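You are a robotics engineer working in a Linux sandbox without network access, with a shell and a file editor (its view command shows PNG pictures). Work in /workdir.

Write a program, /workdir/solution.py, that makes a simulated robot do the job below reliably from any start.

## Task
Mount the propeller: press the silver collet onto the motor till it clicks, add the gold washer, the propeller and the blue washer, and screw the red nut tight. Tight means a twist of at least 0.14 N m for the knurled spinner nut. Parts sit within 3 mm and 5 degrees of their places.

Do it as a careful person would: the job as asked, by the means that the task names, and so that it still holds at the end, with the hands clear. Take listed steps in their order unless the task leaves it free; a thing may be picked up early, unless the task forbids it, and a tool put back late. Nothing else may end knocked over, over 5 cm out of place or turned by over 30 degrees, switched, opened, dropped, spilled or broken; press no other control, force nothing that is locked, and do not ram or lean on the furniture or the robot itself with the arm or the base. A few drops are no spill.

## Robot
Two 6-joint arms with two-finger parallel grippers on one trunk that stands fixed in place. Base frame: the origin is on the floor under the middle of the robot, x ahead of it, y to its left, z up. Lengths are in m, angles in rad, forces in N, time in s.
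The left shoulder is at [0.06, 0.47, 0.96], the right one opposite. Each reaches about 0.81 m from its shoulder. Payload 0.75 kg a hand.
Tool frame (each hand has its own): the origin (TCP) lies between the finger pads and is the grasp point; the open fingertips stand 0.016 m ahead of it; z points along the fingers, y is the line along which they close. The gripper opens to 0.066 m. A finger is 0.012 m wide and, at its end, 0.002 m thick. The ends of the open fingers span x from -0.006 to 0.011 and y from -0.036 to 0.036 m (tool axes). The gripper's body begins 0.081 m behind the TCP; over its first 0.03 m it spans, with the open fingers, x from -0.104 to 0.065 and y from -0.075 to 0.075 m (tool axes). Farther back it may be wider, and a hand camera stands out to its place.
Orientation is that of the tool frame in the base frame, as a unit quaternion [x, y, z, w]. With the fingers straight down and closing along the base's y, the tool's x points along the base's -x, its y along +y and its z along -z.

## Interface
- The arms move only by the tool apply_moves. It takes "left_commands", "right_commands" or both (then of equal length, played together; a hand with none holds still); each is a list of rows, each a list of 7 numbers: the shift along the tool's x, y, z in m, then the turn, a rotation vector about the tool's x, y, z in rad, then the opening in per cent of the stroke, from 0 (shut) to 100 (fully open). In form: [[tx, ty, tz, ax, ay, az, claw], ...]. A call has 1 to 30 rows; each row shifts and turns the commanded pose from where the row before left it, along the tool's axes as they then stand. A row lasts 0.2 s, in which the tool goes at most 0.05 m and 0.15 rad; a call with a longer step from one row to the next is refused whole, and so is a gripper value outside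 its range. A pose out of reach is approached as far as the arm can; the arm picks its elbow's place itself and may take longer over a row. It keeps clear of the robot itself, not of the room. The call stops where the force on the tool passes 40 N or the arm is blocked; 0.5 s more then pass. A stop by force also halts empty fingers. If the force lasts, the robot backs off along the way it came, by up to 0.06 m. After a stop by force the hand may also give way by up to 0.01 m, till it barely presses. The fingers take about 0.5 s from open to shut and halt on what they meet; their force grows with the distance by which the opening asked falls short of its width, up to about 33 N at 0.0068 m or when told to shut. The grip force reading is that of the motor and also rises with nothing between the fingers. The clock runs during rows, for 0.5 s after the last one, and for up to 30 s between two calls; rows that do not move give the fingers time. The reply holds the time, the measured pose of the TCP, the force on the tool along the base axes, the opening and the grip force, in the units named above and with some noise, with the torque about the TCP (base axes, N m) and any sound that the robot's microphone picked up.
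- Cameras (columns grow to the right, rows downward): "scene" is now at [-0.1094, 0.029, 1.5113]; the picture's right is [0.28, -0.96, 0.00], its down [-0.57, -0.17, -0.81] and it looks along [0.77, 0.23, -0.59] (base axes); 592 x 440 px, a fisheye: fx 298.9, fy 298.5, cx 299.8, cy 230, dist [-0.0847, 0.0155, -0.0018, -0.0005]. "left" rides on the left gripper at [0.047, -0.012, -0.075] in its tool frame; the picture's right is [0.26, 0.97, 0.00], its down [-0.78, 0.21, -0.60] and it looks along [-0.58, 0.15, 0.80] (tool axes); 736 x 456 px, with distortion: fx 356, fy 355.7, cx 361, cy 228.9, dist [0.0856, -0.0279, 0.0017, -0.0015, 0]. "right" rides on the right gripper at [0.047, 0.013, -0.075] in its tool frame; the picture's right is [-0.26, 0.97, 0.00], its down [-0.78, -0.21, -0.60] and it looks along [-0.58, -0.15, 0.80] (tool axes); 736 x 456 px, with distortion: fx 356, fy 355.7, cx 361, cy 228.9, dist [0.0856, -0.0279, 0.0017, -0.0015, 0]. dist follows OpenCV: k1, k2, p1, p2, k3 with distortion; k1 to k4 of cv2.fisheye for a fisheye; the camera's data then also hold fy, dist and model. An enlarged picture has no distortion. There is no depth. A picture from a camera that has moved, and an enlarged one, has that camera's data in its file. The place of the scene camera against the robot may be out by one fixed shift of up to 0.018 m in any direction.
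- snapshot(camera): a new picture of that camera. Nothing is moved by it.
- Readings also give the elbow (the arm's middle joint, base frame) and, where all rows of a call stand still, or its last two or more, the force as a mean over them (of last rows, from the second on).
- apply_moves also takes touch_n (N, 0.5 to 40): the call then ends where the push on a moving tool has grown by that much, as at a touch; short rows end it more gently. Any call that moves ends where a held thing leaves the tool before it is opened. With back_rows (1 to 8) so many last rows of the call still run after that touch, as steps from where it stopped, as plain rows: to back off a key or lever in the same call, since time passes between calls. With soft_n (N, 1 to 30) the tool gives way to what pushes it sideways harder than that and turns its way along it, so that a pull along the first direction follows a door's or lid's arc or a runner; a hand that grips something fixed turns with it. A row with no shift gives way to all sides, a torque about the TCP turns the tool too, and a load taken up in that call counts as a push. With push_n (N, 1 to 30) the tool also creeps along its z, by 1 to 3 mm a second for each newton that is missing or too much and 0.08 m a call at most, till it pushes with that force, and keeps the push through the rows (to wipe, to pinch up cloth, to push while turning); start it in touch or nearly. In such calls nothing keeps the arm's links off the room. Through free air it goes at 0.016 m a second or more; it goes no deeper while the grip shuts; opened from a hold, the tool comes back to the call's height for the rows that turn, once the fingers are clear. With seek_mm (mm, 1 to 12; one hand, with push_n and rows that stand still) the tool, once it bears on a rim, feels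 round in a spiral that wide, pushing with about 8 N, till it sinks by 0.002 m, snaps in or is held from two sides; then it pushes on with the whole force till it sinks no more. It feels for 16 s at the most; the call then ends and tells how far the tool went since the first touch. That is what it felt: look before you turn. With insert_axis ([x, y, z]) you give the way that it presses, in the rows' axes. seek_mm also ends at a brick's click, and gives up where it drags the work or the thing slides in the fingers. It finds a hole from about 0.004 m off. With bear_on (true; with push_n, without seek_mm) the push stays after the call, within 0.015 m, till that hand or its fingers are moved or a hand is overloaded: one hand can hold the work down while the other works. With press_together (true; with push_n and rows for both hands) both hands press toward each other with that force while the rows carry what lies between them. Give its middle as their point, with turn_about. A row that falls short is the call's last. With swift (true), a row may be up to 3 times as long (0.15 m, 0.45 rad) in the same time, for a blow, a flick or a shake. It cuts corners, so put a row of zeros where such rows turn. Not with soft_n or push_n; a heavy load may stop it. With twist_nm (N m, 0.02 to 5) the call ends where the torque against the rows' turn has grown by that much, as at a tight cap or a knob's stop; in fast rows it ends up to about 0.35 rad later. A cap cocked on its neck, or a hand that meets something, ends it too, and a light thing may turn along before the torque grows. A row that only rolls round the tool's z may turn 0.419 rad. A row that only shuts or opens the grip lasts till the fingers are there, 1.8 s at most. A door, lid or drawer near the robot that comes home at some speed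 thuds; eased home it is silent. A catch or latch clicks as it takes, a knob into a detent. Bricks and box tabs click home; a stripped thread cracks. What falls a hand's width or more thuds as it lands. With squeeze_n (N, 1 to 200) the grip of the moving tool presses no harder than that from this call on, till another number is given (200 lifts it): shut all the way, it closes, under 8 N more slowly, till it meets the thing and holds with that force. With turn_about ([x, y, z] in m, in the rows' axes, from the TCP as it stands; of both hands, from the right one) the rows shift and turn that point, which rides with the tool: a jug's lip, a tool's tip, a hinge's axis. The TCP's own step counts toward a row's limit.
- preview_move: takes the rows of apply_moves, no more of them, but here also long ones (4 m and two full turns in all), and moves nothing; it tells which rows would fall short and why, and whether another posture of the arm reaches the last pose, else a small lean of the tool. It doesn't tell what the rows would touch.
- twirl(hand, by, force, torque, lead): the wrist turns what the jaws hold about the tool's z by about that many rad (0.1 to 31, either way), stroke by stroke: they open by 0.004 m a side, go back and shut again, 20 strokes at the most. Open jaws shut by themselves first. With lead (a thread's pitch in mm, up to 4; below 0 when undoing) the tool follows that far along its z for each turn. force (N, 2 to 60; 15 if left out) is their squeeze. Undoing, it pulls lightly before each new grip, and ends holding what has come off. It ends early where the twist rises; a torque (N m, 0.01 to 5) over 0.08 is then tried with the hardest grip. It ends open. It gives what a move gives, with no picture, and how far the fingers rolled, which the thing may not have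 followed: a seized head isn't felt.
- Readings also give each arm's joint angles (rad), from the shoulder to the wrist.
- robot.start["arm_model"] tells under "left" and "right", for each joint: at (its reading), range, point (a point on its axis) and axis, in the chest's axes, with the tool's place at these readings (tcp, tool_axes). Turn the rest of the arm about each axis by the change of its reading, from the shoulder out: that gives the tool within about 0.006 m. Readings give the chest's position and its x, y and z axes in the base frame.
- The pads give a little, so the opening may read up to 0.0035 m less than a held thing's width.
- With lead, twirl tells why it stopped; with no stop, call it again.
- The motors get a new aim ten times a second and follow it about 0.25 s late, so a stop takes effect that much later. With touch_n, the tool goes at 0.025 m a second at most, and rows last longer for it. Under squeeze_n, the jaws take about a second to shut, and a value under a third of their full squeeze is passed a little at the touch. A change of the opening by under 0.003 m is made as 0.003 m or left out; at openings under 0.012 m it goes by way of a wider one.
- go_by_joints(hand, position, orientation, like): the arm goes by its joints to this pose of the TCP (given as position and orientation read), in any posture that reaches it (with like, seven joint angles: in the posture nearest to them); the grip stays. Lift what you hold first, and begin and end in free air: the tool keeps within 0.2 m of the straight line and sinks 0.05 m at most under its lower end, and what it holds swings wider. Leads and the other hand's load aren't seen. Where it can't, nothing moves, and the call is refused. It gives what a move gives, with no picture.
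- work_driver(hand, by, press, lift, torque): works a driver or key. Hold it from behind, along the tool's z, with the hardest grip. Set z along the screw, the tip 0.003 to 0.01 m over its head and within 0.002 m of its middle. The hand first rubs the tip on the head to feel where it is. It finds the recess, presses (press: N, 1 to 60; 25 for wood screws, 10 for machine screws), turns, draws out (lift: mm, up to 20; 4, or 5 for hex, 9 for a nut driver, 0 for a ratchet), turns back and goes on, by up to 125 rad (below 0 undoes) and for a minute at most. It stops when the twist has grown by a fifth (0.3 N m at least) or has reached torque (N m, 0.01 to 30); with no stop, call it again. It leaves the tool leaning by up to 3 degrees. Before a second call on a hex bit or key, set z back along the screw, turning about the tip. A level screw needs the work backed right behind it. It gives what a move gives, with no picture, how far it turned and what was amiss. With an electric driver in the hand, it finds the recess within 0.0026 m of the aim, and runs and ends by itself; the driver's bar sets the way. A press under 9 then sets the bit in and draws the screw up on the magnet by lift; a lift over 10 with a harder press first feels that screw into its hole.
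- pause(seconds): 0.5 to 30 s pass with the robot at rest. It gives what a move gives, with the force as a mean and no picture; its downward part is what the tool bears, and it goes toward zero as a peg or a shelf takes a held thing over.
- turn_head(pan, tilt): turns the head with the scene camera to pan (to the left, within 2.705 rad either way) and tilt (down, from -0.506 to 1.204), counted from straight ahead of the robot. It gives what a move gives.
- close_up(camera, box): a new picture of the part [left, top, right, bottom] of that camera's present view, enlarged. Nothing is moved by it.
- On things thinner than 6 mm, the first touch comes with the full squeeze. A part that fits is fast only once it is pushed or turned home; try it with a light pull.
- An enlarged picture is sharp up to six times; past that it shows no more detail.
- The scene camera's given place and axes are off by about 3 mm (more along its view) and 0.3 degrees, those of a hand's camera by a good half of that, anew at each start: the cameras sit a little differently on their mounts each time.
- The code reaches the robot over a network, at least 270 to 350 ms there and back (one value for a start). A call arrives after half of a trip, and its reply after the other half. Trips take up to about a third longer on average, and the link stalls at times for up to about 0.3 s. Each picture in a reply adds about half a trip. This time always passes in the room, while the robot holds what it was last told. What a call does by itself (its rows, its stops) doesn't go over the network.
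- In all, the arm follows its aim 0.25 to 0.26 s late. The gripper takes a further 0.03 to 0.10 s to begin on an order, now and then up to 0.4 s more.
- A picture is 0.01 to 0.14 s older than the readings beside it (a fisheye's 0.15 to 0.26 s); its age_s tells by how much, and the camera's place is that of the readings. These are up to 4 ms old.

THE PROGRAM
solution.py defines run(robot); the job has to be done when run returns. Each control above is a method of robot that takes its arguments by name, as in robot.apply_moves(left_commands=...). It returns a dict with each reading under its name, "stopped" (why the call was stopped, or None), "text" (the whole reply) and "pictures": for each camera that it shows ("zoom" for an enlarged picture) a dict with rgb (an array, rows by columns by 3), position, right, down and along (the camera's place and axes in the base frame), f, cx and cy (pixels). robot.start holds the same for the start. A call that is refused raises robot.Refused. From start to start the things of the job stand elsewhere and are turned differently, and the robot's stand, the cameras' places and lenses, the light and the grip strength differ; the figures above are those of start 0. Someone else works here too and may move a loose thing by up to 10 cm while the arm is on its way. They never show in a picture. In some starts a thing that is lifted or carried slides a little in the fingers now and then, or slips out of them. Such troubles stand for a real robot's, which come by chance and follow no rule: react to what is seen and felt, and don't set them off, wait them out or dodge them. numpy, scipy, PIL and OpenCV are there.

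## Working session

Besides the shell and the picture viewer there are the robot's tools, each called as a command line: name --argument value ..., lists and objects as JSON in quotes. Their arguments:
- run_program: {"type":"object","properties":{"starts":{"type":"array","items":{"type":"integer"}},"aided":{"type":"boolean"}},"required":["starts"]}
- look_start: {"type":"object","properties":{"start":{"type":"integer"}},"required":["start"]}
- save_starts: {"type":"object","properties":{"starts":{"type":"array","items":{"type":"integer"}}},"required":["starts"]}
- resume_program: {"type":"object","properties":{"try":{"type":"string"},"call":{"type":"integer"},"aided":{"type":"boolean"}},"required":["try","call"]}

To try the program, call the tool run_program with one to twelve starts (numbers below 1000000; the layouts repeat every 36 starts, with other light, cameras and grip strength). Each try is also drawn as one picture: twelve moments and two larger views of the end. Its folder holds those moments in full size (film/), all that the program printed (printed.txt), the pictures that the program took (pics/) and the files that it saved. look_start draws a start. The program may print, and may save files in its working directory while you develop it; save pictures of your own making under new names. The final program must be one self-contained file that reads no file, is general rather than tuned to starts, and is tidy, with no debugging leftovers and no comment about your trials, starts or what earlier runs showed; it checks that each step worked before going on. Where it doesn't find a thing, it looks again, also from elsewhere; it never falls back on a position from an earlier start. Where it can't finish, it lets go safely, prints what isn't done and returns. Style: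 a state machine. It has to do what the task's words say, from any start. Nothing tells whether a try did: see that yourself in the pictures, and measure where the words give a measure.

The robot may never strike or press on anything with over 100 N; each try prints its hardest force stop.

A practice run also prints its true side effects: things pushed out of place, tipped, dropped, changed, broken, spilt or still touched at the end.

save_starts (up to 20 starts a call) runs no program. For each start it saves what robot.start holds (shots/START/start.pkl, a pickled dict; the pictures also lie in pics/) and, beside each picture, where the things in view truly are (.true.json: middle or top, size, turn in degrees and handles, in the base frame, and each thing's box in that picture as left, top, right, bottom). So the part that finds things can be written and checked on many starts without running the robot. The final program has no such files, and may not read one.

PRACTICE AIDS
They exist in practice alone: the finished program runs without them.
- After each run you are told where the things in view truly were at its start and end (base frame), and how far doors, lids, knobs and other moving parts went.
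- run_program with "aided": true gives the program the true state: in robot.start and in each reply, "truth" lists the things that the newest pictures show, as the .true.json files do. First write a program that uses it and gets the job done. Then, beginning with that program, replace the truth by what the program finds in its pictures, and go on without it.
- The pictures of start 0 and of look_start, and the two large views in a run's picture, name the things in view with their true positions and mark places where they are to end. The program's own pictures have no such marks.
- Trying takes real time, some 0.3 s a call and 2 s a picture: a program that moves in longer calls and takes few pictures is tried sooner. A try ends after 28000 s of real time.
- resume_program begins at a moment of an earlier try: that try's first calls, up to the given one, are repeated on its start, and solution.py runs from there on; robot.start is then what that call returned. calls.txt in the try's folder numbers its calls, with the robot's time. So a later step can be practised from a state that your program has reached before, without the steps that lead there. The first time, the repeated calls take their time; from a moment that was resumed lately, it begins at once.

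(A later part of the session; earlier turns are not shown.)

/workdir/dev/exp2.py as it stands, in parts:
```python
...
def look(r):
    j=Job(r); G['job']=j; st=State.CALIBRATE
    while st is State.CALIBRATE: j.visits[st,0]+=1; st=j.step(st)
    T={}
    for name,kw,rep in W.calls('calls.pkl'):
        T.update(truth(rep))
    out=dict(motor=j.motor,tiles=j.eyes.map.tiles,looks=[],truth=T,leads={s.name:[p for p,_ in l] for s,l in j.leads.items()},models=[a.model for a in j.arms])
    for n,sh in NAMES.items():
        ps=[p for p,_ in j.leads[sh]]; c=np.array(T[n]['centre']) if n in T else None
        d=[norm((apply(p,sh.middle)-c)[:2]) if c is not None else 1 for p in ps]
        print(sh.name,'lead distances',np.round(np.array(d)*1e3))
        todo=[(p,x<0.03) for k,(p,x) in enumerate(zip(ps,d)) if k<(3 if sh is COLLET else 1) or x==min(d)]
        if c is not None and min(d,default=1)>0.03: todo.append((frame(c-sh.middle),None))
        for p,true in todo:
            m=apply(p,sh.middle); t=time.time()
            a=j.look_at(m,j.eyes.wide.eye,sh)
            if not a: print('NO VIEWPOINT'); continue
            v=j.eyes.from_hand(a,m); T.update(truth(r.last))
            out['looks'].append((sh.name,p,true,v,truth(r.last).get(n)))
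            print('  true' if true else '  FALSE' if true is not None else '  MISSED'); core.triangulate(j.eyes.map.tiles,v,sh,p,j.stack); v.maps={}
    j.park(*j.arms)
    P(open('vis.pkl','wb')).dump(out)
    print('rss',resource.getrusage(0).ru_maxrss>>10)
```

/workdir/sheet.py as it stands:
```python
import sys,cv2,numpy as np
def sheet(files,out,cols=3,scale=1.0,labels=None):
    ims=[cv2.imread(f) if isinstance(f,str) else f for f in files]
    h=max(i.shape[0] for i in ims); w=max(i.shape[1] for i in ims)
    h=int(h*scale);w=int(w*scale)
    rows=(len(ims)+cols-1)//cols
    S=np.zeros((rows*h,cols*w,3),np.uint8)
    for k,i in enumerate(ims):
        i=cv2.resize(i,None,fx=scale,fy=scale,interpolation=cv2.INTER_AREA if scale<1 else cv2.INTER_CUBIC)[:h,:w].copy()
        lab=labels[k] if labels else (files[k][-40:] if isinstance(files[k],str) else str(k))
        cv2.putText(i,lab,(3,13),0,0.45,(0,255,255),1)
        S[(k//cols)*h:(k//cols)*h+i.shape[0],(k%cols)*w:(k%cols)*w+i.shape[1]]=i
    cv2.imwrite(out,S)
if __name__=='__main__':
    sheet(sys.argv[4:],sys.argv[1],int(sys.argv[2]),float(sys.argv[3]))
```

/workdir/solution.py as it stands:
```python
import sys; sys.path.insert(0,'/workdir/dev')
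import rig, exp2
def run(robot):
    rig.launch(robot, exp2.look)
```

run_program --starts '[0,1,2,3,4,5,6,7,8,9,10,11]' --aided true

```text
start 0: the program ran to its end; ended at 197 s after 63 calls; force stops 0; side effects: none; picture: runs/016_start0/film.png
truly, at the start (base frame, m): drive washer middle [0.502, 0.175, 0.867], turned 157.0 degrees; propeller middle [0.403, 0.21, 0.866], turned -94.0 degrees; prop washer middle [0.416, -0.102, 0.881], turned -70.0 degrees; collet middle [0.455, 0.23, 0.866], turned 167.0 degrees; knurled spinner nut middle [0.458, -0.183, 0.875], turned -91.0 degrees; peg block middle [0.432, -0.067, 0.872], turned -70.0 degrees
truly, at the end (base frame, m): drive washer middle [0.502, 0.175, 0.867], turned 157.0 degrees; propeller middle [0.403, 0.21, 0.866], turned -94.0 degrees; prop washer middle [0.416, -0.102, 0.881], turned -70.0 degrees; knurled spinner nut middle [0.458, -0.183, 0.875], turned -91.0 degrees
truly, parts that move: multimeter dial turns from -50 (shut) to 50 (open) degrees: -50 at the start, -50 to -50 on the way, -50 at the end

start 1: the program ran to its end; ended at 183 s after 61 calls; force stops 0; side effects: none; picture: runs/016_start1/film.png
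truly, at the start (base frame, m): drive washer middle [0.416, 0.204, 0.869], turned 25.0 degrees; propeller middle [0.433, 0.305, 0.867], turned 71.0 degrees; prop washer middle [0.418, -0.03, 0.881], turned -107.0 degrees; collet middle [0.491, -0.128, 0.866], turned -92.0 degrees; knurled spinner nut middle [0.372, -0.036, 0.875], turned -49.0 degrees; peg block middle [0.452, -0.012, 0.872], turned -107.0 degrees; multimeter lead middle [0.665, 0.198, 0.868]
truly, at the end (base frame, m): drive washer middle [0.416, 0.204, 0.869], turned 25.0 degrees; propeller middle [0.433, 0.305, 0.867], turned 71.0 degrees; prop washer middle [0.418, -0.03, 0.881], turned -107.0 degrees; collet middle [0.491, -0.128, 0.866], turned -92.0 degrees; knurled spinner nut middle [0.372, -0.036, 0.875], turned -49.0 degrees
truly, parts that move: multimeter dial turns from -50 (shut) to 50 (open) degrees: -50 at the start, -50 to -50 on the way, -50 at the end

start 2: the program ran to its end; ended at 201 s after 64 calls; force stops 0; side effects: none; picture: runs/016_start2/film.png
truly, at the start (base frame, m): drive washer middle [0.445, 0.16, 0.867], turned 84.0 degrees; propeller middle [0.277, 0.221, 0.866], turned -100.0 degrees; prop washer middle [0.316, -0.198, 0.881], turned -110.0 degrees; collet middle [0.275, 0.024, 0.866], turned -131.0 degrees; knurled spinner nut middle [0.261, -0.224, 0.875], turned -122.0 degrees; peg block middle [0.351, -0.182, 0.872], turned -110.0 degrees; multimeter lead middle [0.565, 0.097, 0.868]; spare wing rib middle [0.55, 0.255, 0.862], turned -87.0 degrees; flight battery middle [0.59, -0.05, 0.876], turned -86.0 degrees
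truly, at the end (base frame, m): drive washer middle [0.445, 0.16, 0.867], turned 84.0 degrees; propeller middle [0.277, 0.221, 0.866], turned -100.0 degrees; prop washer middle [0.316, -0.198, 0.881], turned -110.0 degrees; collet middle [0.275, 0.024, 0.866], turned -131.0 degrees; knurled spinner nut middle [0.261, -0.224, 0.875], turned -122.0 degrees; battery plug middle [0.566, -0.424, 0.894], turned -90.0 degrees; black battery lead middle [0.598, -0.534, 0.871]; red battery lead middle [0.601, -0.527, 0.871]; flight controller middle [0.613, -0.538, 0.869], turned 46.0 degrees; flight battery middle [0.566, -0.388, 0.876], turned -90.0 degrees; yellow data tail middle [0.635, -0.564, 0.895]; teal data tail middle [0.635, -0.566, 0.893]
truly, parts that move: multimeter dial turns from -50 (shut) to 50 (open) degrees: -50 at the start, -50 to -50 on the way, -50 at the end

start 3: the program ran to its end; ended at 159 s after 56 calls; force stops 0; side effects: none; picture: runs/016_start3/film.png
truly, at the start (base frame, m): drive washer middle [0.358, 0.158, 0.867], turned 143.0 degrees; propeller middle [0.319, 0.333, 0.866], turned -104.0 degrees; prop washer middle [0.344, 0.016, 0.881], turned -90.0 degrees; collet middle [0.392, 0.375, 0.866], turned -174.0 degrees; knurled spinner nut middle [0.415, 0.097, 0.885], turned 51.0 degrees; spare wing rib middle [0.6, 0.405, 0.862], turned -87.0 degrees; multimeter lead middle [0.615, 0.248, 0.868]
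truly, at the end (base frame, m): drive washer middle [0.358, 0.158, 0.867], turned 143.0 degrees; propeller middle [0.319, 0.333, 0.866], turned -104.0 degrees; prop washer middle [0.344, 0.016, 0.881], turned -90.0 degrees; collet middle [0.392, 0.375, 0.866], turned -174.0 degrees; knurled spinner nut middle [0.415, 0.097, 0.885], turned 51.0 degrees
truly, parts that move: multimeter dial turns from -50 (shut) to 50 (open) degrees: -50 at the start, -50 to -50 on the way, -50 at the end

start 4: the program ran to its end; ended at 192 s after 61 calls; force stops 0; side effects: none; picture: runs/016_start4/film.png
truly, at the start (base frame, m): drive washer middle [0.279, 0.209, 0.867], turned -53.0 degrees; propeller middle [0.327, 0.288, 0.866], turned -83.0 degrees; collet middle [0.384, -0.07, 0.866], turned 173.0 degrees; knurled spinner nut middle [0.399, 0.153, 0.883], turned 62.0 degrees; spare wing rib middle [0.55, 0.355, 0.862], turned -87.0 degrees; multimeter lead middle [0.565, 0.198, 0.868]; black battery lead middle [0.598, -0.434, 0.871]; red battery lead middle [0.601, -0.427, 0.871]; multimeter plug middle [0.623, 0.14, 0.864], turned 21.0 degrees; flight controller middle [0.613, -0.438, 0.869], turned 46.0 degrees; yellow data tail middle [0.635, -0.464, 0.895]; teal data tail middle [0.635, -0.466, 0.893]; lilac data tail middle [0.637, -0.463, 0.891]; sanding block middle [0.678, 0.355, 0.875], turned -88.0 degrees; flight battery middle [0.566, -0.288, 0.876], turned -90.0 degrees; multimeter dial middle [0.696, 0.22, 0.902], turned to -50.0 degrees (shut -50.0, open 50.0)
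truly, at the end (base frame, m): drive washer middle [0.279, 0.209, 0.867], turned -53.0 degrees; propeller middle [0.327, 0.288, 0.866], turned -83.0 degrees; collet middle [0.384, -0.07, 0.866], turned 173.0 degrees; knurled spinner nut middle [0.399, 0.153, 0.883], turned 62.0 degrees; transmitter switch middle [0.579, -0.795, 0.905], turned to -12.0 degrees (shut -12.0, open 12.0)
truly, parts that move: multimeter dial turns from -50 (shut) to 50 (open) degrees: -50 at the start, -50 to -50 on the way, -50 at the end; transmitter switch turns from -12 (shut) to 12 (open) degrees: -12 at the start, -12 to -12 on the way, -12 at the end; tweezers prong turns from 0 (shut) to 5 (open) degrees: -0 at the start, -0 to -0 on the way, -0 at the end

start 5: the program ran to its end; ended at 204 s after 65 calls; force stops 0; side effects: none; picture: runs/016_start5/film.png
truly, at the start (base frame, m): drive washer middle [0.361, 0.184, 0.872], turned 44.0 degrees; propeller middle [0.343, 0.163, 0.866], turned -110.0 degrees; prop washer middle [0.333, -0.103, 0.881], turned -97.0 degrees; collet middle [0.33, -0.208, 0.866], turned -93.0 degrees; knurled spinner nut middle [0.463, -0.102, 0.875], turned -19.0 degrees; peg block middle [0.363, -0.08, 0.872], turned -97.0 degrees; multimeter lead middle [0.565, 0.147, 0.868]; flight battery middle [0.59, 0.0, 0.876], turned -86.0 degrees; multimeter plug middle [0.623, 0.09, 0.864], turned 21.0 degrees; spare wing rib middle [0.55, 0.305, 0.862], turned -87.0 degrees
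truly, at the end (base frame, m): drive washer middle [0.361, 0.184, 0.872], turned 44.0 degrees; propeller middle [0.343, 0.163, 0.866], turned -110.0 degrees; prop washer middle [0.333, -0.103, 0.881], turned -97.0 degrees; collet middle [0.33, -0.208, 0.866], turned -93.0 degrees; knurled spinner nut middle [0.463, -0.102, 0.875], turned -19.0 degrees; black battery lead middle [0.598, -0.484, 0.871]; red battery lead middle [0.601, -0.477, 0.871]
truly, parts that move: multimeter dial turns from -50 (shut) to 50 (open) degrees: -50 at the start, -50 to -50 on the way, -50 at the end

start 6: the program ran to its end; ended at 181 s after 58 calls; force stops 0; side effects: none; picture: runs/016_start6/film.png
truly, at the start (base frame, m): drive washer middle [0.476, 0.217, 0.872], turned -59.0 degrees; propeller middle [0.455, 0.369, 0.866], turned -63.0 degrees; prop washer middle [0.507, -0.007, 0.881], turned -76.0 degrees; collet middle [0.381, 0.047, 0.866], turned -160.0 degrees; knurled spinner nut middle [0.483, -0.072, 0.875], turned 1.0 degrees; peg block middle [0.526, 0.026, 0.872], turned -76.0 degrees
truly, at the end (base frame, m): drive washer middle [0.476, 0.217, 0.872], turned -59.0 degrees; propeller middle [0.455, 0.369, 0.866], turned -63.0 degrees; prop washer middle [0.507, -0.007, 0.881], turned -76.0 degrees; collet middle [0.381, 0.047, 0.866], turned -160.0 degrees; knurled spinner nut middle [0.483, -0.072, 0.875], turned 1.0 degrees
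truly, parts that move: multimeter dial turns from -50 (shut) to 50 (open) degrees: -50 at the start, -50 to -50 on the way, -50 at the end

start 7: the program ran to its end; ended at 158 s after 57 calls; force stops 0; side effects: none; picture: runs/016_start7/film.png
truly, at the start (base frame, m): drive washer middle [0.342, 0.263, 0.867], turned -16.0 degrees; propeller middle [0.424, 0.309, 0.866], turned -102.0 degrees; prop washer middle [0.401, 0.011, 0.881], turned -115.0 degrees; collet middle [0.426, 0.218, 0.869], turned 99.0 degrees; knurled spinner nut middle [0.396, 0.175, 0.874], turned 68.0 degrees; spare wing rib middle [0.6, 0.405, 0.862], turned -87.0 degrees; multimeter lead middle [0.615, 0.248, 0.868]; sanding block middle [0.728, 0.405, 0.875], turned -88.0 degrees
truly, at the end (base frame, m): drive washer middle [0.342, 0.263, 0.867], turned -16.0 degrees; propeller middle [0.424, 0.309, 0.866], turned -102.0 degrees; prop washer middle [0.401, 0.011, 0.881], turned -115.0 degrees; collet middle [0.426, 0.218, 0.869], turned 99.0 degrees; knurled spinner nut middle [0.396, 0.175, 0.874], turned 68.0 degrees
truly, parts that move: multimeter dial turns from -50 (shut) to 50 (open) degrees: -50 at the start, -50 to -50 on the way, -50 at the end

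start 8: the program ran to its end; ended at 207 s after 66 calls; force stops 0; side effects: none; picture: runs/016_start8/film.png
truly, at the start (base frame, m): drive washer middle [0.368, -0.26, 0.867], turned 72.0 degrees; propeller middle [0.349, 0.184, 0.866], turned -131.0 degrees; prop washer middle [0.293, -0.162, 0.881], turned -90.0 degrees; collet middle [0.398, -0.137, 0.866], turned -85.0 degrees; knurled spinner nut middle [0.245, -0.047, 0.875], turned 154.0 degrees; peg block middle [0.32, -0.135, 0.872], turned -90.0 degrees; flight battery middle [0.516, -0.388, 0.876], turned -90.0 degrees; battery plug middle [0.516, -0.424, 0.894], turned -90.0 degrees; flight battery middle [0.54, -0.05, 0.876], turned -86.0 degrees; spare wing rib middle [0.5, 0.255, 0.862], turned -87.0 degrees; long black supply lead middle [0.554, -0.38, 0.863]; long red supply lead middle [0.556, -0.385, 0.863]
truly, at the end (base frame, m): drive washer middle [0.368, -0.26, 0.867], turned 72.0 degrees; propeller middle [0.349, 0.184, 0.866], turned -131.0 degrees; prop washer middle [0.293, -0.162, 0.881], turned -90.0 degrees; collet middle [0.398, -0.137, 0.866], turned -85.0 degrees; knurled spinner nut middle [0.245, -0.047, 0.875], turned 154.0 degrees; black battery lead middle [0.548, -0.534, 0.871]; red battery lead middle [0.551, -0.527, 0.871]; flight controller middle [0.563, -0.538, 0.869], turned 46.0 degrees; yellow data tail middle [0.585, -0.564, 0.895]; teal data tail middle [0.585, -0.566, 0.893]; lilac data tail middle [0.587, -0.563, 0.891]; flight battery middle [0.516, -0.388, 0.876], turned -90.0 degrees; black heat-shrink middle [0.603, -0.599, 0.904], turned -90.0 degrees; blue tape wrap middle [0.569, -0.639, 0.863], turned -166.0 degrees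; receiver plug middle [0.579, -0.584, 0.868], turned 46.0 degrees; red supply lead middle [0.596, -0.635, 0.88]
truly, parts that move: multimeter dial turns from -50 (shut) to 50 (open) degrees: -50 at the start, -50 to -50 on the way, -50 at the end; voltage knob turns from -150 (shut) to 150 (open) degrees: -150 at the start, -150 to -150 on the way, -150 at the end

start 9: the program ran to its end; ended at 213 s after 67 calls; force stops 0; side effects: none; picture: runs/016_start9/film.png
truly, at the start (base frame, m): drive washer middle [0.482, -0.177, 0.867], turned -104.0 degrees; propeller middle [0.382, 0.189, 0.866], turned 91.0 degrees; prop washer middle [0.338, -0.207, 0.881], turned -80.0 degrees; collet middle [0.449, 0.073, 0.87], turned 65.0 degrees; knurled spinner nut middle [0.278, -0.053, 0.875], turned -81.0 degrees; peg block middle [0.36, -0.176, 0.872], turned -80.0 degrees; multimeter lead middle [0.565, 0.098, 0.868]; flight battery middle [0.59, -0.05, 0.876], turned -86.0 degrees; spare wing rib middle [0.55, 0.255, 0.862], turned -87.0 degrees; flight battery middle [0.566, -0.388, 0.876], turned -90.0 degrees; multimeter plug middle [0.623, 0.04, 0.864], turned 21.0 degrees
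truly, at the end (base frame, m): drive washer middle [0.482, -0.177, 0.867], turned -104.0 degrees; propeller middle [0.382, 0.189, 0.866], turned 91.0 degrees; prop washer middle [0.338, -0.207, 0.881], turned -80.0 degrees; collet middle [0.449, 0.073, 0.87], turned 65.0 degrees; knurled spinner nut middle [0.278, -0.053, 0.875], turned -81.0 degrees; battery plug middle [0.566, -0.424, 0.894], turned -90.0 degrees; black battery lead middle [0.598, -0.534, 0.871]; red battery lead middle [0.601, -0.527, 0.871]; flight controller middle [0.613, -0.538, 0.869], turned 46.0 degrees; flight battery middle [0.566, -0.388, 0.876], turned -90.0 degrees; yellow data tail middle [0.635, -0.564, 0.895]; teal data tail middle [0.635, -0.566, 0.893]; lilac data tail middle [0.637, -0.563, 0.891]
truly, parts that move: multimeter dial turns from -50 (shut) to 50 (open) degrees: -50 at the start, -50 to -50 on the way, -50 at the end

start 10: the program ran to its end; ended at 169 s after 59 calls; force stops 0; side effects: none; picture: runs/016_start10/film.png
truly, at the start (base frame, m): drive washer middle [0.506, -0.02, 0.867], turned 52.0 degrees; propeller middle [0.393, 0.361, 0.866], turned -117.0 degrees; prop washer middle [0.393, 0.088, 0.881], turned -90.0 degrees; collet middle [0.446, 0.208, 0.874], turned -90.0 degrees; knurled spinner nut middle [0.312, 0.176, 0.875], turned -170.0 degrees; peg block middle [0.42, 0.115, 0.872], turned -90.0 degrees; transmitter switch middle [0.629, -0.645, 0.905], turned to -12.0 degrees (shut -12.0, open 12.0)
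truly, at the end (base frame, m): drive washer middle [0.506, -0.02, 0.867], turned 52.0 degrees; propeller middle [0.393, 0.361, 0.866], turned -117.0 degrees; prop washer middle [0.393, 0.088, 0.881], turned -90.0 degrees; collet middle [0.446, 0.208, 0.874], turned -90.0 degrees; knurled spinner nut middle [0.312, 0.176, 0.875], turned -170.0 degrees; spare wing rib middle [0.6, 0.505, 0.862], turned -87.0 degrees; transmitter switch middle [0.629, -0.645, 0.905], turned to -12.0 degrees (shut -12.0, open 12.0)
truly, parts that move: transmitter switch turns from -12 (shut) to 12 (open) degrees: -12 at the start, -12 to -12 on the way, -12 at the end; multimeter dial turns from -50 (shut) to 50 (open) degrees: -50 at the start, -50 to -50 on the way, -50 at the end

start 11: the program ran to its end; ended at 201 s after 63 calls; force stops 0; side effects: none; picture: runs/016_start11/film.png
truly, at the start (base frame, m): drive washer middle [0.537, -0.166, 0.867], turned -55.0 degrees; propeller middle [0.428, 0.091, 0.866], turned 153.0 degrees; prop washer middle [0.381, -0.231, 0.881], turned -94.0 degrees; collet middle [0.395, -0.158, 0.875], turned 38.0 degrees; knurled spinner nut middle [0.358, -0.053, 0.874], turned 46.0 degrees; peg block middle [0.41, -0.206, 0.872], turned -94.0 degrees; flight battery middle [0.64, -0.1, 0.876], turned -86.0 degrees
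truly, at the end (base frame, m): drive washer middle [0.537, -0.166, 0.867], turned -55.0 degrees; propeller middle [0.428, 0.091, 0.866], turned 153.0 degrees; prop washer middle [0.381, -0.231, 0.881], turned -94.0 degrees; collet middle [0.395, -0.158, 0.875], turned 38.0 degrees; knurled spinner nut middle [0.358, -0.053, 0.874], turned 46.0 degrees; battery plug middle [0.616, -0.474, 0.894], turned -90.0 degrees
truly, parts that move: multimeter dial turns from -50 (shut) to 50 (open) degrees: -50 at the start, -50 to -50 on the way, -50 at the end
```

```bash
cd /workdir/runs; for s in 0 1 2 3 4 5 6 7 8 9 10 11; do echo "--- $s"; grep -E "lead dist|tri |FALSE|MISSED|NO VIEW|STOP|rss|Error|REFUSED" 016_start$s/out.txt | grep -v "^==" | awk '/FALSE|MISSED/{p=$1;next}{print (p?p:"") $0; p=""}' | sed 's/silver //; s/ washer//; s/ from .* T\[/ T[/' | cut -c1-130; done
```

```text
--- 0
collet lead distances [ 13. 137. 206.  58. 203. 181.]
   tri collet: 445.0 237.3 5.4 tilt 95.4@93 sup 0.27 col 0.90 T[455 230 6 t96 y167.0]  f001
FALSE   tri collet: 460.6 92.3 9.7 tilt 98.2@-88 sup 0.11 col 0.43 from 463.2 92.9 6.0 tilt 96.9@-85   f002
FALSE   tri collet: 548.3 53.4 25.3 tilt 108.8@-36 sup 0.08 col 0.37 from 565.1 55.6 6.0 tilt 95.5@-48   f003
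gold lead distances [11.]
   tri gold: 493.5 183.4 6.8 tilt 0.1@-69 sup 0.52 col 1.00 T[502 175 7 t0 y157.0]  f004
propeller lead distances [11.]
   tri propeller: 394.6 216.7 5.8 tilt 0.7@-3 sup 0.40 col 0.74 T[403 210 6 t0 y-94.0]  f005
blue lead distances [ 9. 13.]
   tri blue: 411.5 -94.4 21.4 tilt 2.0@10 sup 0.59 col 1.00 T[416 -102 21 t0 y-70.0]  f006
red nut lead distances [  8.  23. 290.]
   tri red nut: 454.8 -175.6 15.0 tilt 90.3@-90 sup 0.45 col 0.96 T[458 -183 15 t90 y-91.0]  f007
rss 299
--- 1
collet lead distances [  2. 246. 271.  20. 205.]
   tri collet: 488.5 -126.7 4.0 tilt 98.7@-14 sup 0.35 col 0.96 T[491 -128 6 t96 y-92.0]  f001
FALSE   tri collet: 548.0 103.4 26.0 tilt 82.7@-63 sup 0.10 col 0.37 T[491 -128 6 t96 y-92.0]  f002
FALSE   tri collet: 463.6 141.9 1.0 tilt 92.1@-94 sup 0.08 col 0.68 T[491 -128 6 t96 y-92.0]  f003
gold lead distances [2.]
   tri gold: 412.5 205.2 9.4 tilt 10.6@-57 sup 0.49 col 0.97 T[416 204 9 t11 y25.0]  f004
propeller lead distances [3.]
   tri propeller: 429.8 306.1 6.9 tilt 5.1@-43 sup 0.42 col 0.72 T[433 305 7 t5 y71.0]  f005
blue lead distances [ 3. 14.]
   tri blue: 415.0 -29.3 21.5 tilt 2.2@2 sup 0.55 col 1.00 T[418 -30 21 t0 y-107.0]  f006
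red nut lead distances [  3. 268.]
   tri red nut: 369.2 -34.9 15.1 tilt 89.4@-49 sup 0.39 col 1.00 T[372 -36 15 t90 y-49.0]  f007
rss 292
--- 2
collet lead distances [  7. 102. 107. 222. 202.]
   tri collet: 283.0 24.1 4.4 tilt 95.1@-54 sup 0.28 col 0.90 T[275 24 6 t96 y-131.0]  f001
FALSE   tri collet: 375.3 35.3 7.7 tilt 88.4@-93 sup 0.10 col 0.52 T[275 24 6 t96 y-131.0]  f002
FALSE   tri collet: 375.0 -24.9 1.7 tilt 93.0@96 sup 0.11 col 0.56 T[275 24 6 t96 y-131.0]  f003
gold lead distances [7.]
   tri gold: 451.7 160.1 6.7 tilt 0.2@168 sup 0.47 col 1.00 T[445 160 7 t0 y84.0]  f004
propeller lead distances [6.]
   tri propeller: 282.9 219.8 6.1 tilt 5.3@59 sup 0.43 col 0.70 T[277 221 6 t0 y-100.0]  f005
blue lead distances [ 8. 23.]
   tri blue: 324.5 -196.8 21.0 tilt 2.1@-18 sup 0.58 col 1.00 T[316 -198 21 t0 y-110.0]  f006
red nut lead distances [8.]
   tri red nut: 268.9 -222.8 15.1 tilt 90.9@-122 sup 0.45 col 0.92 T[261 -224 15 t90 y-122.0]  f007
rss 286
--- 3
collet lead distances [  5. 313. 267.]
   tri collet: 386.7 374.3 5.5 tilt 96.1@110 sup 0.27 col 0.87 T[392 375 6 t96 y-174.0]  f001
FALSE   tri collet: 317.7 69.8 10.4 tilt 90.0@-90 sup 0.12 col 0.29 T[392 375 6 t96 y-174.0]  f002
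FALSE   tri collet: 485.5 123.6 6.7 tilt 90.8@-86 sup 0.15 col 0.38 T[392 375 6 t96 y-174.0]  f003
gold lead distances [5.]
   tri gold: 352.3 157.1 7.0 tilt 1.3@39 sup 0.52 col 1.00 T[358 158 7 t0 y143.0]  f004
propeller lead distances [5.]
   tri propeller: 314.3 331.3 6.1 tilt 4.6@60 sup 0.47 col 0.74 T[319 333 6 t0 y-104.0]  f005
blue lead distances [5. 9.]
   tri blue: 338.4 16.3 21.7 tilt 2.9@3 sup 0.58 col 1.00 T[344 16 21 t0 y-90.0]  f006
red nut lead distances [4.]
   tri red nut: 409.7 97.4 25.0 tilt 89.4@51 sup 0.45 col 0.91 T[415 97 25 t90 y51.0]  f007
rss 283
--- 4
collet lead distances [  5. 141. 145. 205.]
   tri collet: 382.3 -74.0 5.0 tilt 89.9@96 sup 0.23 col 0.87 T[384 -70 6 t96 y173.0]  f001
FALSE   tri collet: 369.3 70.2 2.2 tilt 92.0@96 sup 0.13 col 0.56 T[384 -70 6 t96 y173.0]  f002
FALSE   tri collet: 444.0 62.8 5.5 tilt 95.5@-80 sup 0.07 col 0.40 T[384 -70 6 t96 y173.0]  f003
gold lead distances [5.]
   tri gold: 282.3 205.8 6.9 tilt 0.2@-49 sup 0.51 col 1.00 T[279 209 7 t0 y-53.0]  f004
propeller lead distances [6.]
   tri propeller: 331.3 283.9 5.9 tilt 0.8@13 sup 0.40 col 0.79 T[327 288 6 t0 y-83.0]  f005
blue lead distances [ 4. 19.]
   tri blue: 435.6 -57.6 21.4 tilt 1.4@-0 sup 0.56 col 1.00 T[435 -53 21 t0 y-115.0]  f006
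red nut lead distances [10. 88.]
   tri red nut: 402.2 148.8 22.9 tilt 89.5@61 sup 0.42 col 0.89 T[399 153 23 t90 y62.0]  f007
rss 298
--- 5
collet lead distances [  1. 296. 235. 313. 288.  17.]
   tri collet: 330.9 -207.8 5.4 tilt 95.5@-17 sup 0.22 col 0.86 T[330 -208 6 t96 y-93.0]  f001
FALSE   tri collet: 368.5 84.7 5.6 tilt 82.5@-93 sup 0.15 col 0.54 T[330 -208 6 t96 y-93.0]  f002
FALSE   tri collet: 367.7 24.6 2.1 tilt 94.3@94 sup 0.16 col 0.51 T[330 -208 6 t96 y-93.0]  f003
gold lead distances [1.]
   tri gold: 360.4 184.4 12.3 tilt 27.8@-14 sup 0.45 col 1.00 T[361 184 12 t28 y44.0]  f004
propeller lead distances [0.]
   tri propeller: 343.3 163.4 5.8 tilt 0.7@-27 sup 0.38 col 0.64 T[343 163 6 t0 y-110.0]  f005
blue lead distances [ 1. 14.]
   tri blue: 333.1 -102.2 21.3 tilt 2.1@-11 sup 0.55 col 1.00 T[333 -103 21 t0 y-97.0]  f006
red nut lead distances [ 1. 17.]
   tri red nut: 463.3 -101.4 15.1 tilt 88.9@-19 sup 0.44 col 0.93 T[463 -102 15 t90 y-19.0]  f007
rss 304
--- 6
collet lead distances [  2. 344. 221. 111.]
   tri collet: 380.3 48.4 5.8 tilt 95.5@123 sup 0.30 col 0.99 T[381 47 6 t96 y-160.0]  f001
FALSE   tri collet: 444.7 382.6 9.8 tilt 86.0@126 sup 0.12 col 0.61 T[381 47 6 t96 y-160.0]  f002
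FALSE   tri collet: 549.9 157.6 24.5 tilt 90.8@-50 sup 0.07 col 0.35 T[381 47 6 t96 y-160.0]  f003
gold lead distances [1.]
   tri gold: 475.1 217.1 12.2 tilt 25.5@89 sup 0.51 col 1.00 T[476 217 12 t26 y-59.0]  f004
propeller lead distances [1.]
   tri propeller: 454.2 369.2 5.9 tilt 1.2@58 sup 0.43 col 0.80 T[455 369 6 t0 y-63.0]  f005
blue lead distances [ 2. 18.]
   tri blue: 505.7 -6.3 21.3 tilt 2.2@13 sup 0.56 col 1.00 T[507 -7 21 t0 y-76.0]  f006
red nut lead distances [ 1. 25.]
   tri red nut: 482.7 -70.5 15.2 tilt 89.3@1 sup 0.42 col 1.00 T[483 -72 15 t90 y1.0]  f007
rss 294
--- 7
collet lead distances [ 5. 77. 14.]
   tri collet: 427.4 219.3 9.0 tilt 104.2@18 sup 0.38 col 0.78 T[426 218 9 t103 y99.0]  f001
FALSE   tri collet: 421.2 296.4 3.6 tilt 94.9@-117 sup 0.10 col 0.42 T[426 218 9 t103 y99.0]  f002
   tri collet: 415.0 215.0 20.6 tilt 7.6@-141 sup 0.14 col 0.49 T[426 218 9 t103 y99.0]  f003
gold lead distances [3.]
   tri gold: 343.7 264.2 7.0 tilt 0.3@-10 sup 0.48 col 1.00 T[342 263 7 t0 y-16.0]  f004
propeller lead distances [2.]
   tri propeller: 425.4 310.1 6.2 tilt 1.2@-37 sup 0.40 col 0.79 T[424 309 6 t2 y-102.0]  f005
blue lead distances [ 3. 18.]
   tri blue: 402.5 13.4 21.4 tilt 2.4@-3 sup 0.53 col 1.00 T[401 11 21 t0 y-115.0]  f006
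red nut lead distances [  3. 138.]
   tri red nut: 397.8 177.2 14.6 tilt 93.5@-10 sup 0.41 col 0.96 T[396 175 14 t93 y68.0]  f007
rss 289
--- 8
collet lead distances [  4. 186. 133. 201. 113.]
   tri collet: 401.7 -138.7 5.7 tilt 96.8@-85 sup 0.25 col 0.95 T[398 -137 6 t96 y-85.0]  f001
FALSE   tri collet: 321.1 32.4 8.6 tilt 86.6@-90 sup 0.10 col 0.64 T[398 -137 6 t96 y-85.0]  f002
FALSE   tri collet: 322.3 -26.3 6.6 tilt 79.0@95 sup 0.15 col 0.46 T[398 -137 6 t96 y-85.0]  f003
gold lead distances [4.]
   tri gold: 371.4 -261.6 6.9 tilt 0.0@-79 sup 0.48 col 0.93 T[368 -260 7 t0 y72.0]  f004
propeller lead distances [5.]
   tri propeller: 353.3 182.2 5.9 tilt 1.4@37 sup 0.41 col 0.69 T[349 184 6 t0 y-131.0]  f005
blue lead distances [ 4. 18.]
   tri blue: 296.7 -163.5 21.6 tilt 1.7@-29 sup 0.56 col 1.00 T[293 -162 21 t0 y-90.0]  f006
red nut lead distances [ 5. 18.]
   tri red nut: 249.5 -48.5 15.0 tilt 90.7@154 sup 0.38 col 1.00 T[245 -47 15 t90 y154.0]  f007
rss 282
--- 9
collet lead distances [132.  91.   1.  82.  81.  58.]
FALSE   tri collet: 363.5 -24.2 2.8 tilt 89.0@96 sup 0.13 col 0.54 T[449 73 10 t107 y65.0]  f001
FALSE   tri collet: 363.1 36.1 9.2 tilt 94.4@-90 sup 0.09 col 0.43 T[449 73 10 t107 y65.0]  f002
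   tri collet: 444.8 73.4 10.2 tilt 106.6@57 sup 0.33 col 0.69 T[449 73 10 t107 y65.0]  f003
gold lead distances [5.]
   tri gold: 476.7 -176.3 6.9 tilt 0.6@-168 sup 0.48 col 0.86 T[482 -177 7 t0 y-104.0]  f004
propeller lead distances [3.]
   tri propeller: 379.0 189.7 5.7 tilt 0.7@-31 sup 0.47 col 0.74 T[382 189 6 t0 y91.0]  f005
blue lead distances [ 5. 11.]
   tri blue: 333.0 -205.4 21.5 tilt 1.5@-35 sup 0.58 col 1.00 T[338 -207 21 t0 y-80.0]  f006
red nut lead distances [  5. 202.]
   tri red nut: 273.5 -51.9 14.9 tilt 90.0@-82 sup 0.47 col 0.92 T[278 -53 15 t90 y-81.0]  f007
rss 289
--- 10
collet lead distances [112. 139.  96.  15.  15. 110.]
FALSE   tri collet: 501.8 310.6 4.5 tilt 80.6@29 sup 0.07 col 0.32 T[446 208 14 t96 y-90.0]  f001
FALSE   tri collet: 371.4 86.3 9.9 tilt 87.4@94 sup 0.13 col 0.31 T[446 208 14 t96 y-90.0]  f002
FALSE   tri collet: 489.9 268.6 27.6 tilt 85.3@-59 sup 0.07 col 0.42 T[446 208 14 t96 y-90.0]  f003
   tri collet: 433.6 210.0 3.9 tilt 73.8@-168 sup 0.14 col 0.71 T[446 208 14 t96 y-90.0]  f004
gold lead distances [  6.  10. 260.]
   tri gold: 504.3 -14.5 6.9 tilt 0.3@67 sup 0.52 col 1.00 T[506 -20 7 t0 y52.0]  f005
propeller lead distances [6.]
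   tri propeller: 388.1 364.0 5.9 tilt 1.3@55 sup 0.43 col 0.78 T[393 361 6 t0 y-117.0]  f006
blue lead distances [ 4. 16.]
   tri blue: 390.8 92.0 21.3 tilt 2.6@9 sup 0.58 col 1.00 T[393 88 21 t0 y-90.0]  f007
red nut lead distances [ 4. 10.]
   tri red nut: 308.2 178.9 15.6 tilt 89.0@-169 sup 0.42 col 1.00 T[312 176 15 t90 y-170.0]  f008
rss 284
--- 11
collet lead distances [ 13. 251. 145.  84.]
   tri collet: 399.8 -160.2 15.1 tilt 93.8@-51 sup 0.24 col 0.74 T[395 -158 15 t94 y38.0]  f001
FALSE   tri collet: 417.4 92.9 4.7 tilt 106.6@163 sup 0.08 col 0.49 T[395 -158 15 t94 y38.0]  f002
FALSE   tri collet: 422.5 -17.3 7.5 tilt 76.8@-97 sup 0.15 col 0.55 T[395 -158 15 t94 y38.0]  f003
gold lead distances [5.]
   tri gold: 540.7 -168.8 6.8 tilt 0.2@165 sup 0.47 col 0.95 T[537 -166 7 t0 y-55.0]  f004
propeller lead distances [6.]
   tri propeller: 433.8 89.6 6.0 tilt 2.4@-52 sup 0.41 col 0.81 T[428 91 6 t0 y153.0]  f005
blue lead distances [ 4. 22.]
   tri blue: 384.6 -232.6 21.6 tilt 2.3@-57 sup 0.53 col 1.00 T[381 -231 21 t0 y-94.0]  f006
red nut lead distances [  4. 181. 194.]
   tri red nut: 363.2 -54.5 13.6 tilt 103.2@-69 sup 0.35 col 0.91 T[358 -53 14 t104 y46.0]  f007
rss 293
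```

```bash
cd /workdir/runs; python3 ../sheet.py ../v/a.png 2 1.0 016_start{1,2,4,5,8,11}/f001* 016_start9/f003* 016_start10/f004*
```

```text
(no output)
```

View /workdir/v/a.png

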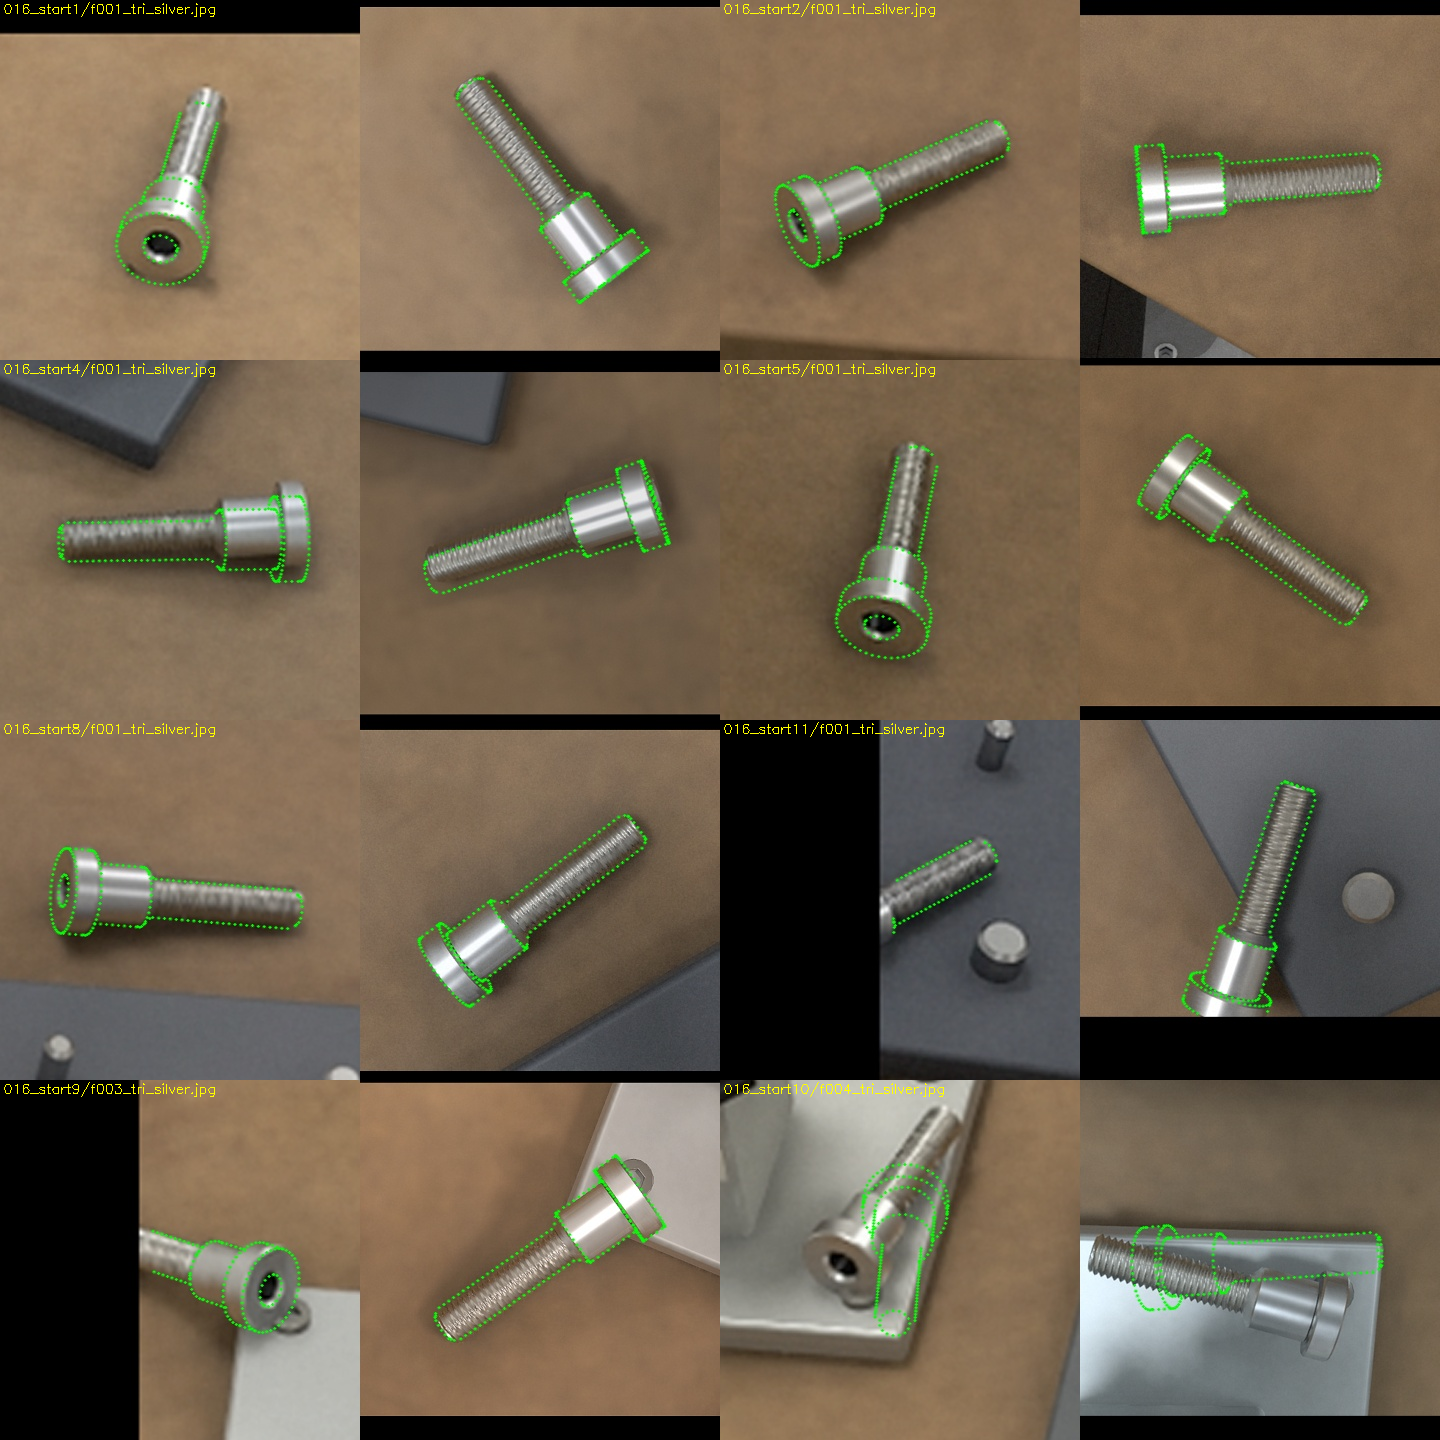

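```bash
cd /workdir/runs; tail -qn1 016_start*/out.txt; for s in 0 1 2 3 4 5 6 7 8 9 10 11; do echo $s $(stat -c '%y' 016_start$s/solution.py 016_start$s/f001* 016_start$s/vis.pkl 016_start$s/out.txt 016_start$s/film.png| cut -c12-19); done; head -30 016_start0/calls.txt; head -40 016_start0/out.txt
```

```text
END clock 196.7 cpu 37.726162601
END clock 182.9 cpu 38.70181577
END clock 168.7 cpu 35.847190678
END clock 200.9 cpu 36.240849751
END clock 200.4 cpu 35.425246965
END clock 158.4 cpu 35.661361399
END clock 191.9 cpu 39.114261908
END clock 203.7 cpu 36.464808286
END clock 180.9 cpu 37.631676394
END clock 157.5 cpu 35.80238747
END clock 206.7 cpu 36.196137736
END clock 212.8 cpu 37.111584835
0 17:22:17 17:26:05 17:27:30 17:27:30 00:00:00
1 17:21:50 17:25:26 17:26:44 17:26:44 00:00:00
2 17:22:49 17:26:22 17:27:53 17:27:53 00:00:00
3 17:21:49 17:24:45 17:26:09 17:26:09 00:00:00
4 17:21:50 17:25:13 17:26:50 17:26:50 00:00:00
5 17:22:48 17:26:22 17:27:53 17:27:53 00:00:00
6 17:21:50 17:25:26 17:26:41 17:26:41 00:00:00
7 17:22:18 17:25:54 17:26:58 17:26:58 00:00:00
8 17:22:49 17:26:18 17:27:51 17:27:51 00:00:00
9 17:22:17 17:26:02 17:27:41 17:27:41 00:00:00
10 17:22:20 17:25:52 17:27:13 17:27:13 00:00:00
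11 17:22:51 17:26:21 17:27:57 17:27:57 00:00:00
1 1.4 s turn_head
2 2.7 s pause
3 3.0 s snapshot
4 4.2 s go_by_joints
5 9.8 s apply_moves
6 10.9 s go_by_joints
7 17.8 s apply_moves
8 19.4 s apply_moves
9 19.7 s close_up
10 20.2 s close_up
11 20.7 s close_up
12 21.2 s close_up
13 21.8 s close_up
14 22.2 s close_up
15 22.7 s close_up
16 23.2 s close_up
17 30.6 s apply_moves
18 31.0 s snapshot
19 37.3 s apply_moves
20 37.7 s snapshot
21 43.9 s apply_moves
22 44.2 s snapshot
23 50.5 s apply_moves
24 50.8 s snapshot
25 57.9 s apply_moves
26 62.4 s apply_moves
27 62.7 s snapshot
28 69.0 s apply_moves
29 69.3 s snapshot
30 75.8 s apply_moves
== CALIBRATE  call 3 clock 3 cpu 1 rss 111
   [5] travel left via 0 q [0.52, -0.24, 1.6, -0.0, 1.78, 0.52] left [ 0.3  0.1 -0.  -0.   0.1  0. ] w 65.9 
   [8] travel right via 0 q [-0.52, -0.24, 1.6, 0.0, 1.78, -0.52] left [-0.1  0.1  0.2  0.  -0.2 -0.1] w 65.9 
   [17] travel left via 0 q [-0.56, 0.06, 1.49, -0.0, 1.59, -0.5] left [-0.  -0.1  0.1  0.2 -0.  -0. ] w 65.9 
   [19] travel left via 0 q [-0.92, 0.45, 1.07, 0.0, 1.32, 0.6] left [-0.   0.1 -0.2 -0.2 -0.1 -0.1] w 65.9 
   [21] travel left via 0 q [-0.92, 0.79, 0.57, 0.0, 1.24, -0.9] left [-0.   0.3 -0.5  0.4  0.4 -0.5] w 65.9 
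   [23] travel left via 0 q [-0.55, 0.28, 1.38, 0.0, 0.98, -2.0] left [ 0.1 -0.1  0.  -0.1 -0.   0.2] w 65.9 
   [25] travel left via 0 q [0.52, -0.24, 1.6, -0.0, 1.78, 0.52] left [-0.2 -0.1  0.2  0.2 -0.   0. ] w 65.9 
   [26] travel right via 0 q [0.56, 0.06, 1.49, 0.0, 1.59, 0.5] left [ 0.2  0.  -0.3 -0.2  0.2  0.2] w 65.9 
   [28] travel right via 0 q [0.92, 0.45, 1.07, -0.0, 1.32, -0.6] left [ 0.1 -0.2  0.3  0.3 -0.4 -0.2] w 65.9 
   [30] travel right via 0 q [0.92, 0.79, 0.57, -0.0, 1.24, 0.9] left [ 0.  -0.2  0.4 -0.  -0.2 -0. ] w 65.9 
   [32] travel right via 0 q [0.55, 0.28, 1.38, -0.0, 0.98, 2.0] left [-0.  -0.1 -0.2  0.1  0.2 -0.3] w 65.9 
   [34] travel right via 0 q [-0.52, -0.24, 1.6, 0.0, 1.78, -0.52] left [-0.3 -0.2  0.1 -0.  -0.  -0.4] w 65.9 
   motor [498.   62.9 860. ]
silver collet lead distances [ 13. 137. 206.  58. 203. 181.]
   [36] travel left via 0 q [-0.74, 0.43, 1.47, 0.56, 1.14, 1.48] left [-0.1  0.2 -0.1  0.5 -0.  -0.1] w 65.9 
   learn surprise [-0.5  0.6  0.3 -0.1 -0.  -0.2] rest [-0.2  0.1  0.2 -0.  -0.  -0. ]
  true
   tri silver collet: 445.0 237.3 5.4 tilt 95.4@93 sup 0.27 col 0.90 from 444.5 237.0 6.0 tilt 95.8@93 T[455 230 6 t96 y167.0]  f001
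   [39] travel left via 0 q [-0.78, 0.86, 0.75, 0.11, 1.61, 0.6] left [-0.  -0.1  0.4  0.2 -0.4 -0.1] w 65.9 
   learn surprise [ 0.1 -0.2  0.2  0.1 -0.   0.1] rest [-0.   0.1  0.3  0.  -0.   0. ]
  FALSE
   tri silver collet: 460.6 92.3 9.7 tilt 98.2@-88 sup 0.11 col 0.43 from 463.2 92.9 6.0 tilt 96.9@-85   f002
   [44] travel left via 2 q [-0.42, 0.91, 0.96, -1.14, 0.86, -1.61] left [ 0.1 -0.1 -0.  -0.4 -0.   0.1] w 65.9 
   learn surprise [-0.1  0.3 -0.2  0.2  0.1  0.1] rest [-0.2  0.3  0.1  0.1  0.  -0. ]
  FALSE
   tri silver collet: 548.3 53.4 25.3 tilt 108.8@-36 sup 0.08 col 0.37 from 565.1 55.6 6.0 tilt 95.5@-48   f003
gold washer lead distances [11.]
   [47] travel left via 2 q [-0.35, 0.75, 1.04, -0.72, 1.24, -1.58] left [ 0.1  0.1 -0.3 -0.   0.3 -0.3] w 65.9 
   learn surprise [ 0.1  0.3  0.2 -0.1 -0.   0. ] rest [ 0.   0.3  0.3 -0.  -0.   0. ]
  true
   tri gold washer: 493.5 183.4 6.8 tilt 0.1@-69 sup 0.52 col 1.00 from 494.2 183.3 6.5 tilt 1.8@-174 T[502 175 7 t0 y157.0]  f004
propeller lead distances [11.]
   [50] travel left via 0 q [-0.36, 0.55, 1.37, -0.69, 1.35, -1.25] left [ 0.1  0.   0.  -0.2  0.2  0.2] w 65.9 
   learn surprise [ 0.5 -0.4 -0.4  0.1  0.  -0.1] rest [ 0.3  0.  -0.1  0.1  0.  -0. ]
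  true
   tri propeller: 394.6 216.7 5.8 tilt 0.7@-3 sup 0.40 col 0.74 from 394.5 216.5 6.0 tilt 0.7@36 T[403 210 6 t0 y-94.0]  f005
blue washer lead distances [ 9. 13.]
   [53] travel left via 2 q [-0.91, 0.98, 0.58, -0.38, 0.91, -2.57] left [ 0.1 -0.6  1.1 -0.2 -0.6  0.4] w 65.9 
   learn surprise [-0.5  1.1 -0.7 -0.  -0.1 -0.1] rest [-0.1  0.9 -0.6  0.  -0.  -0.1]
```

```bash
cd /workdir; sed -i 's/v=j.eyes.from_hand(a,m);/v=j.eyes.from_hand(a,m,0.14);/' dev/exp2.py; grep -c "0.14" dev/exp2.py
```

```text
1
```

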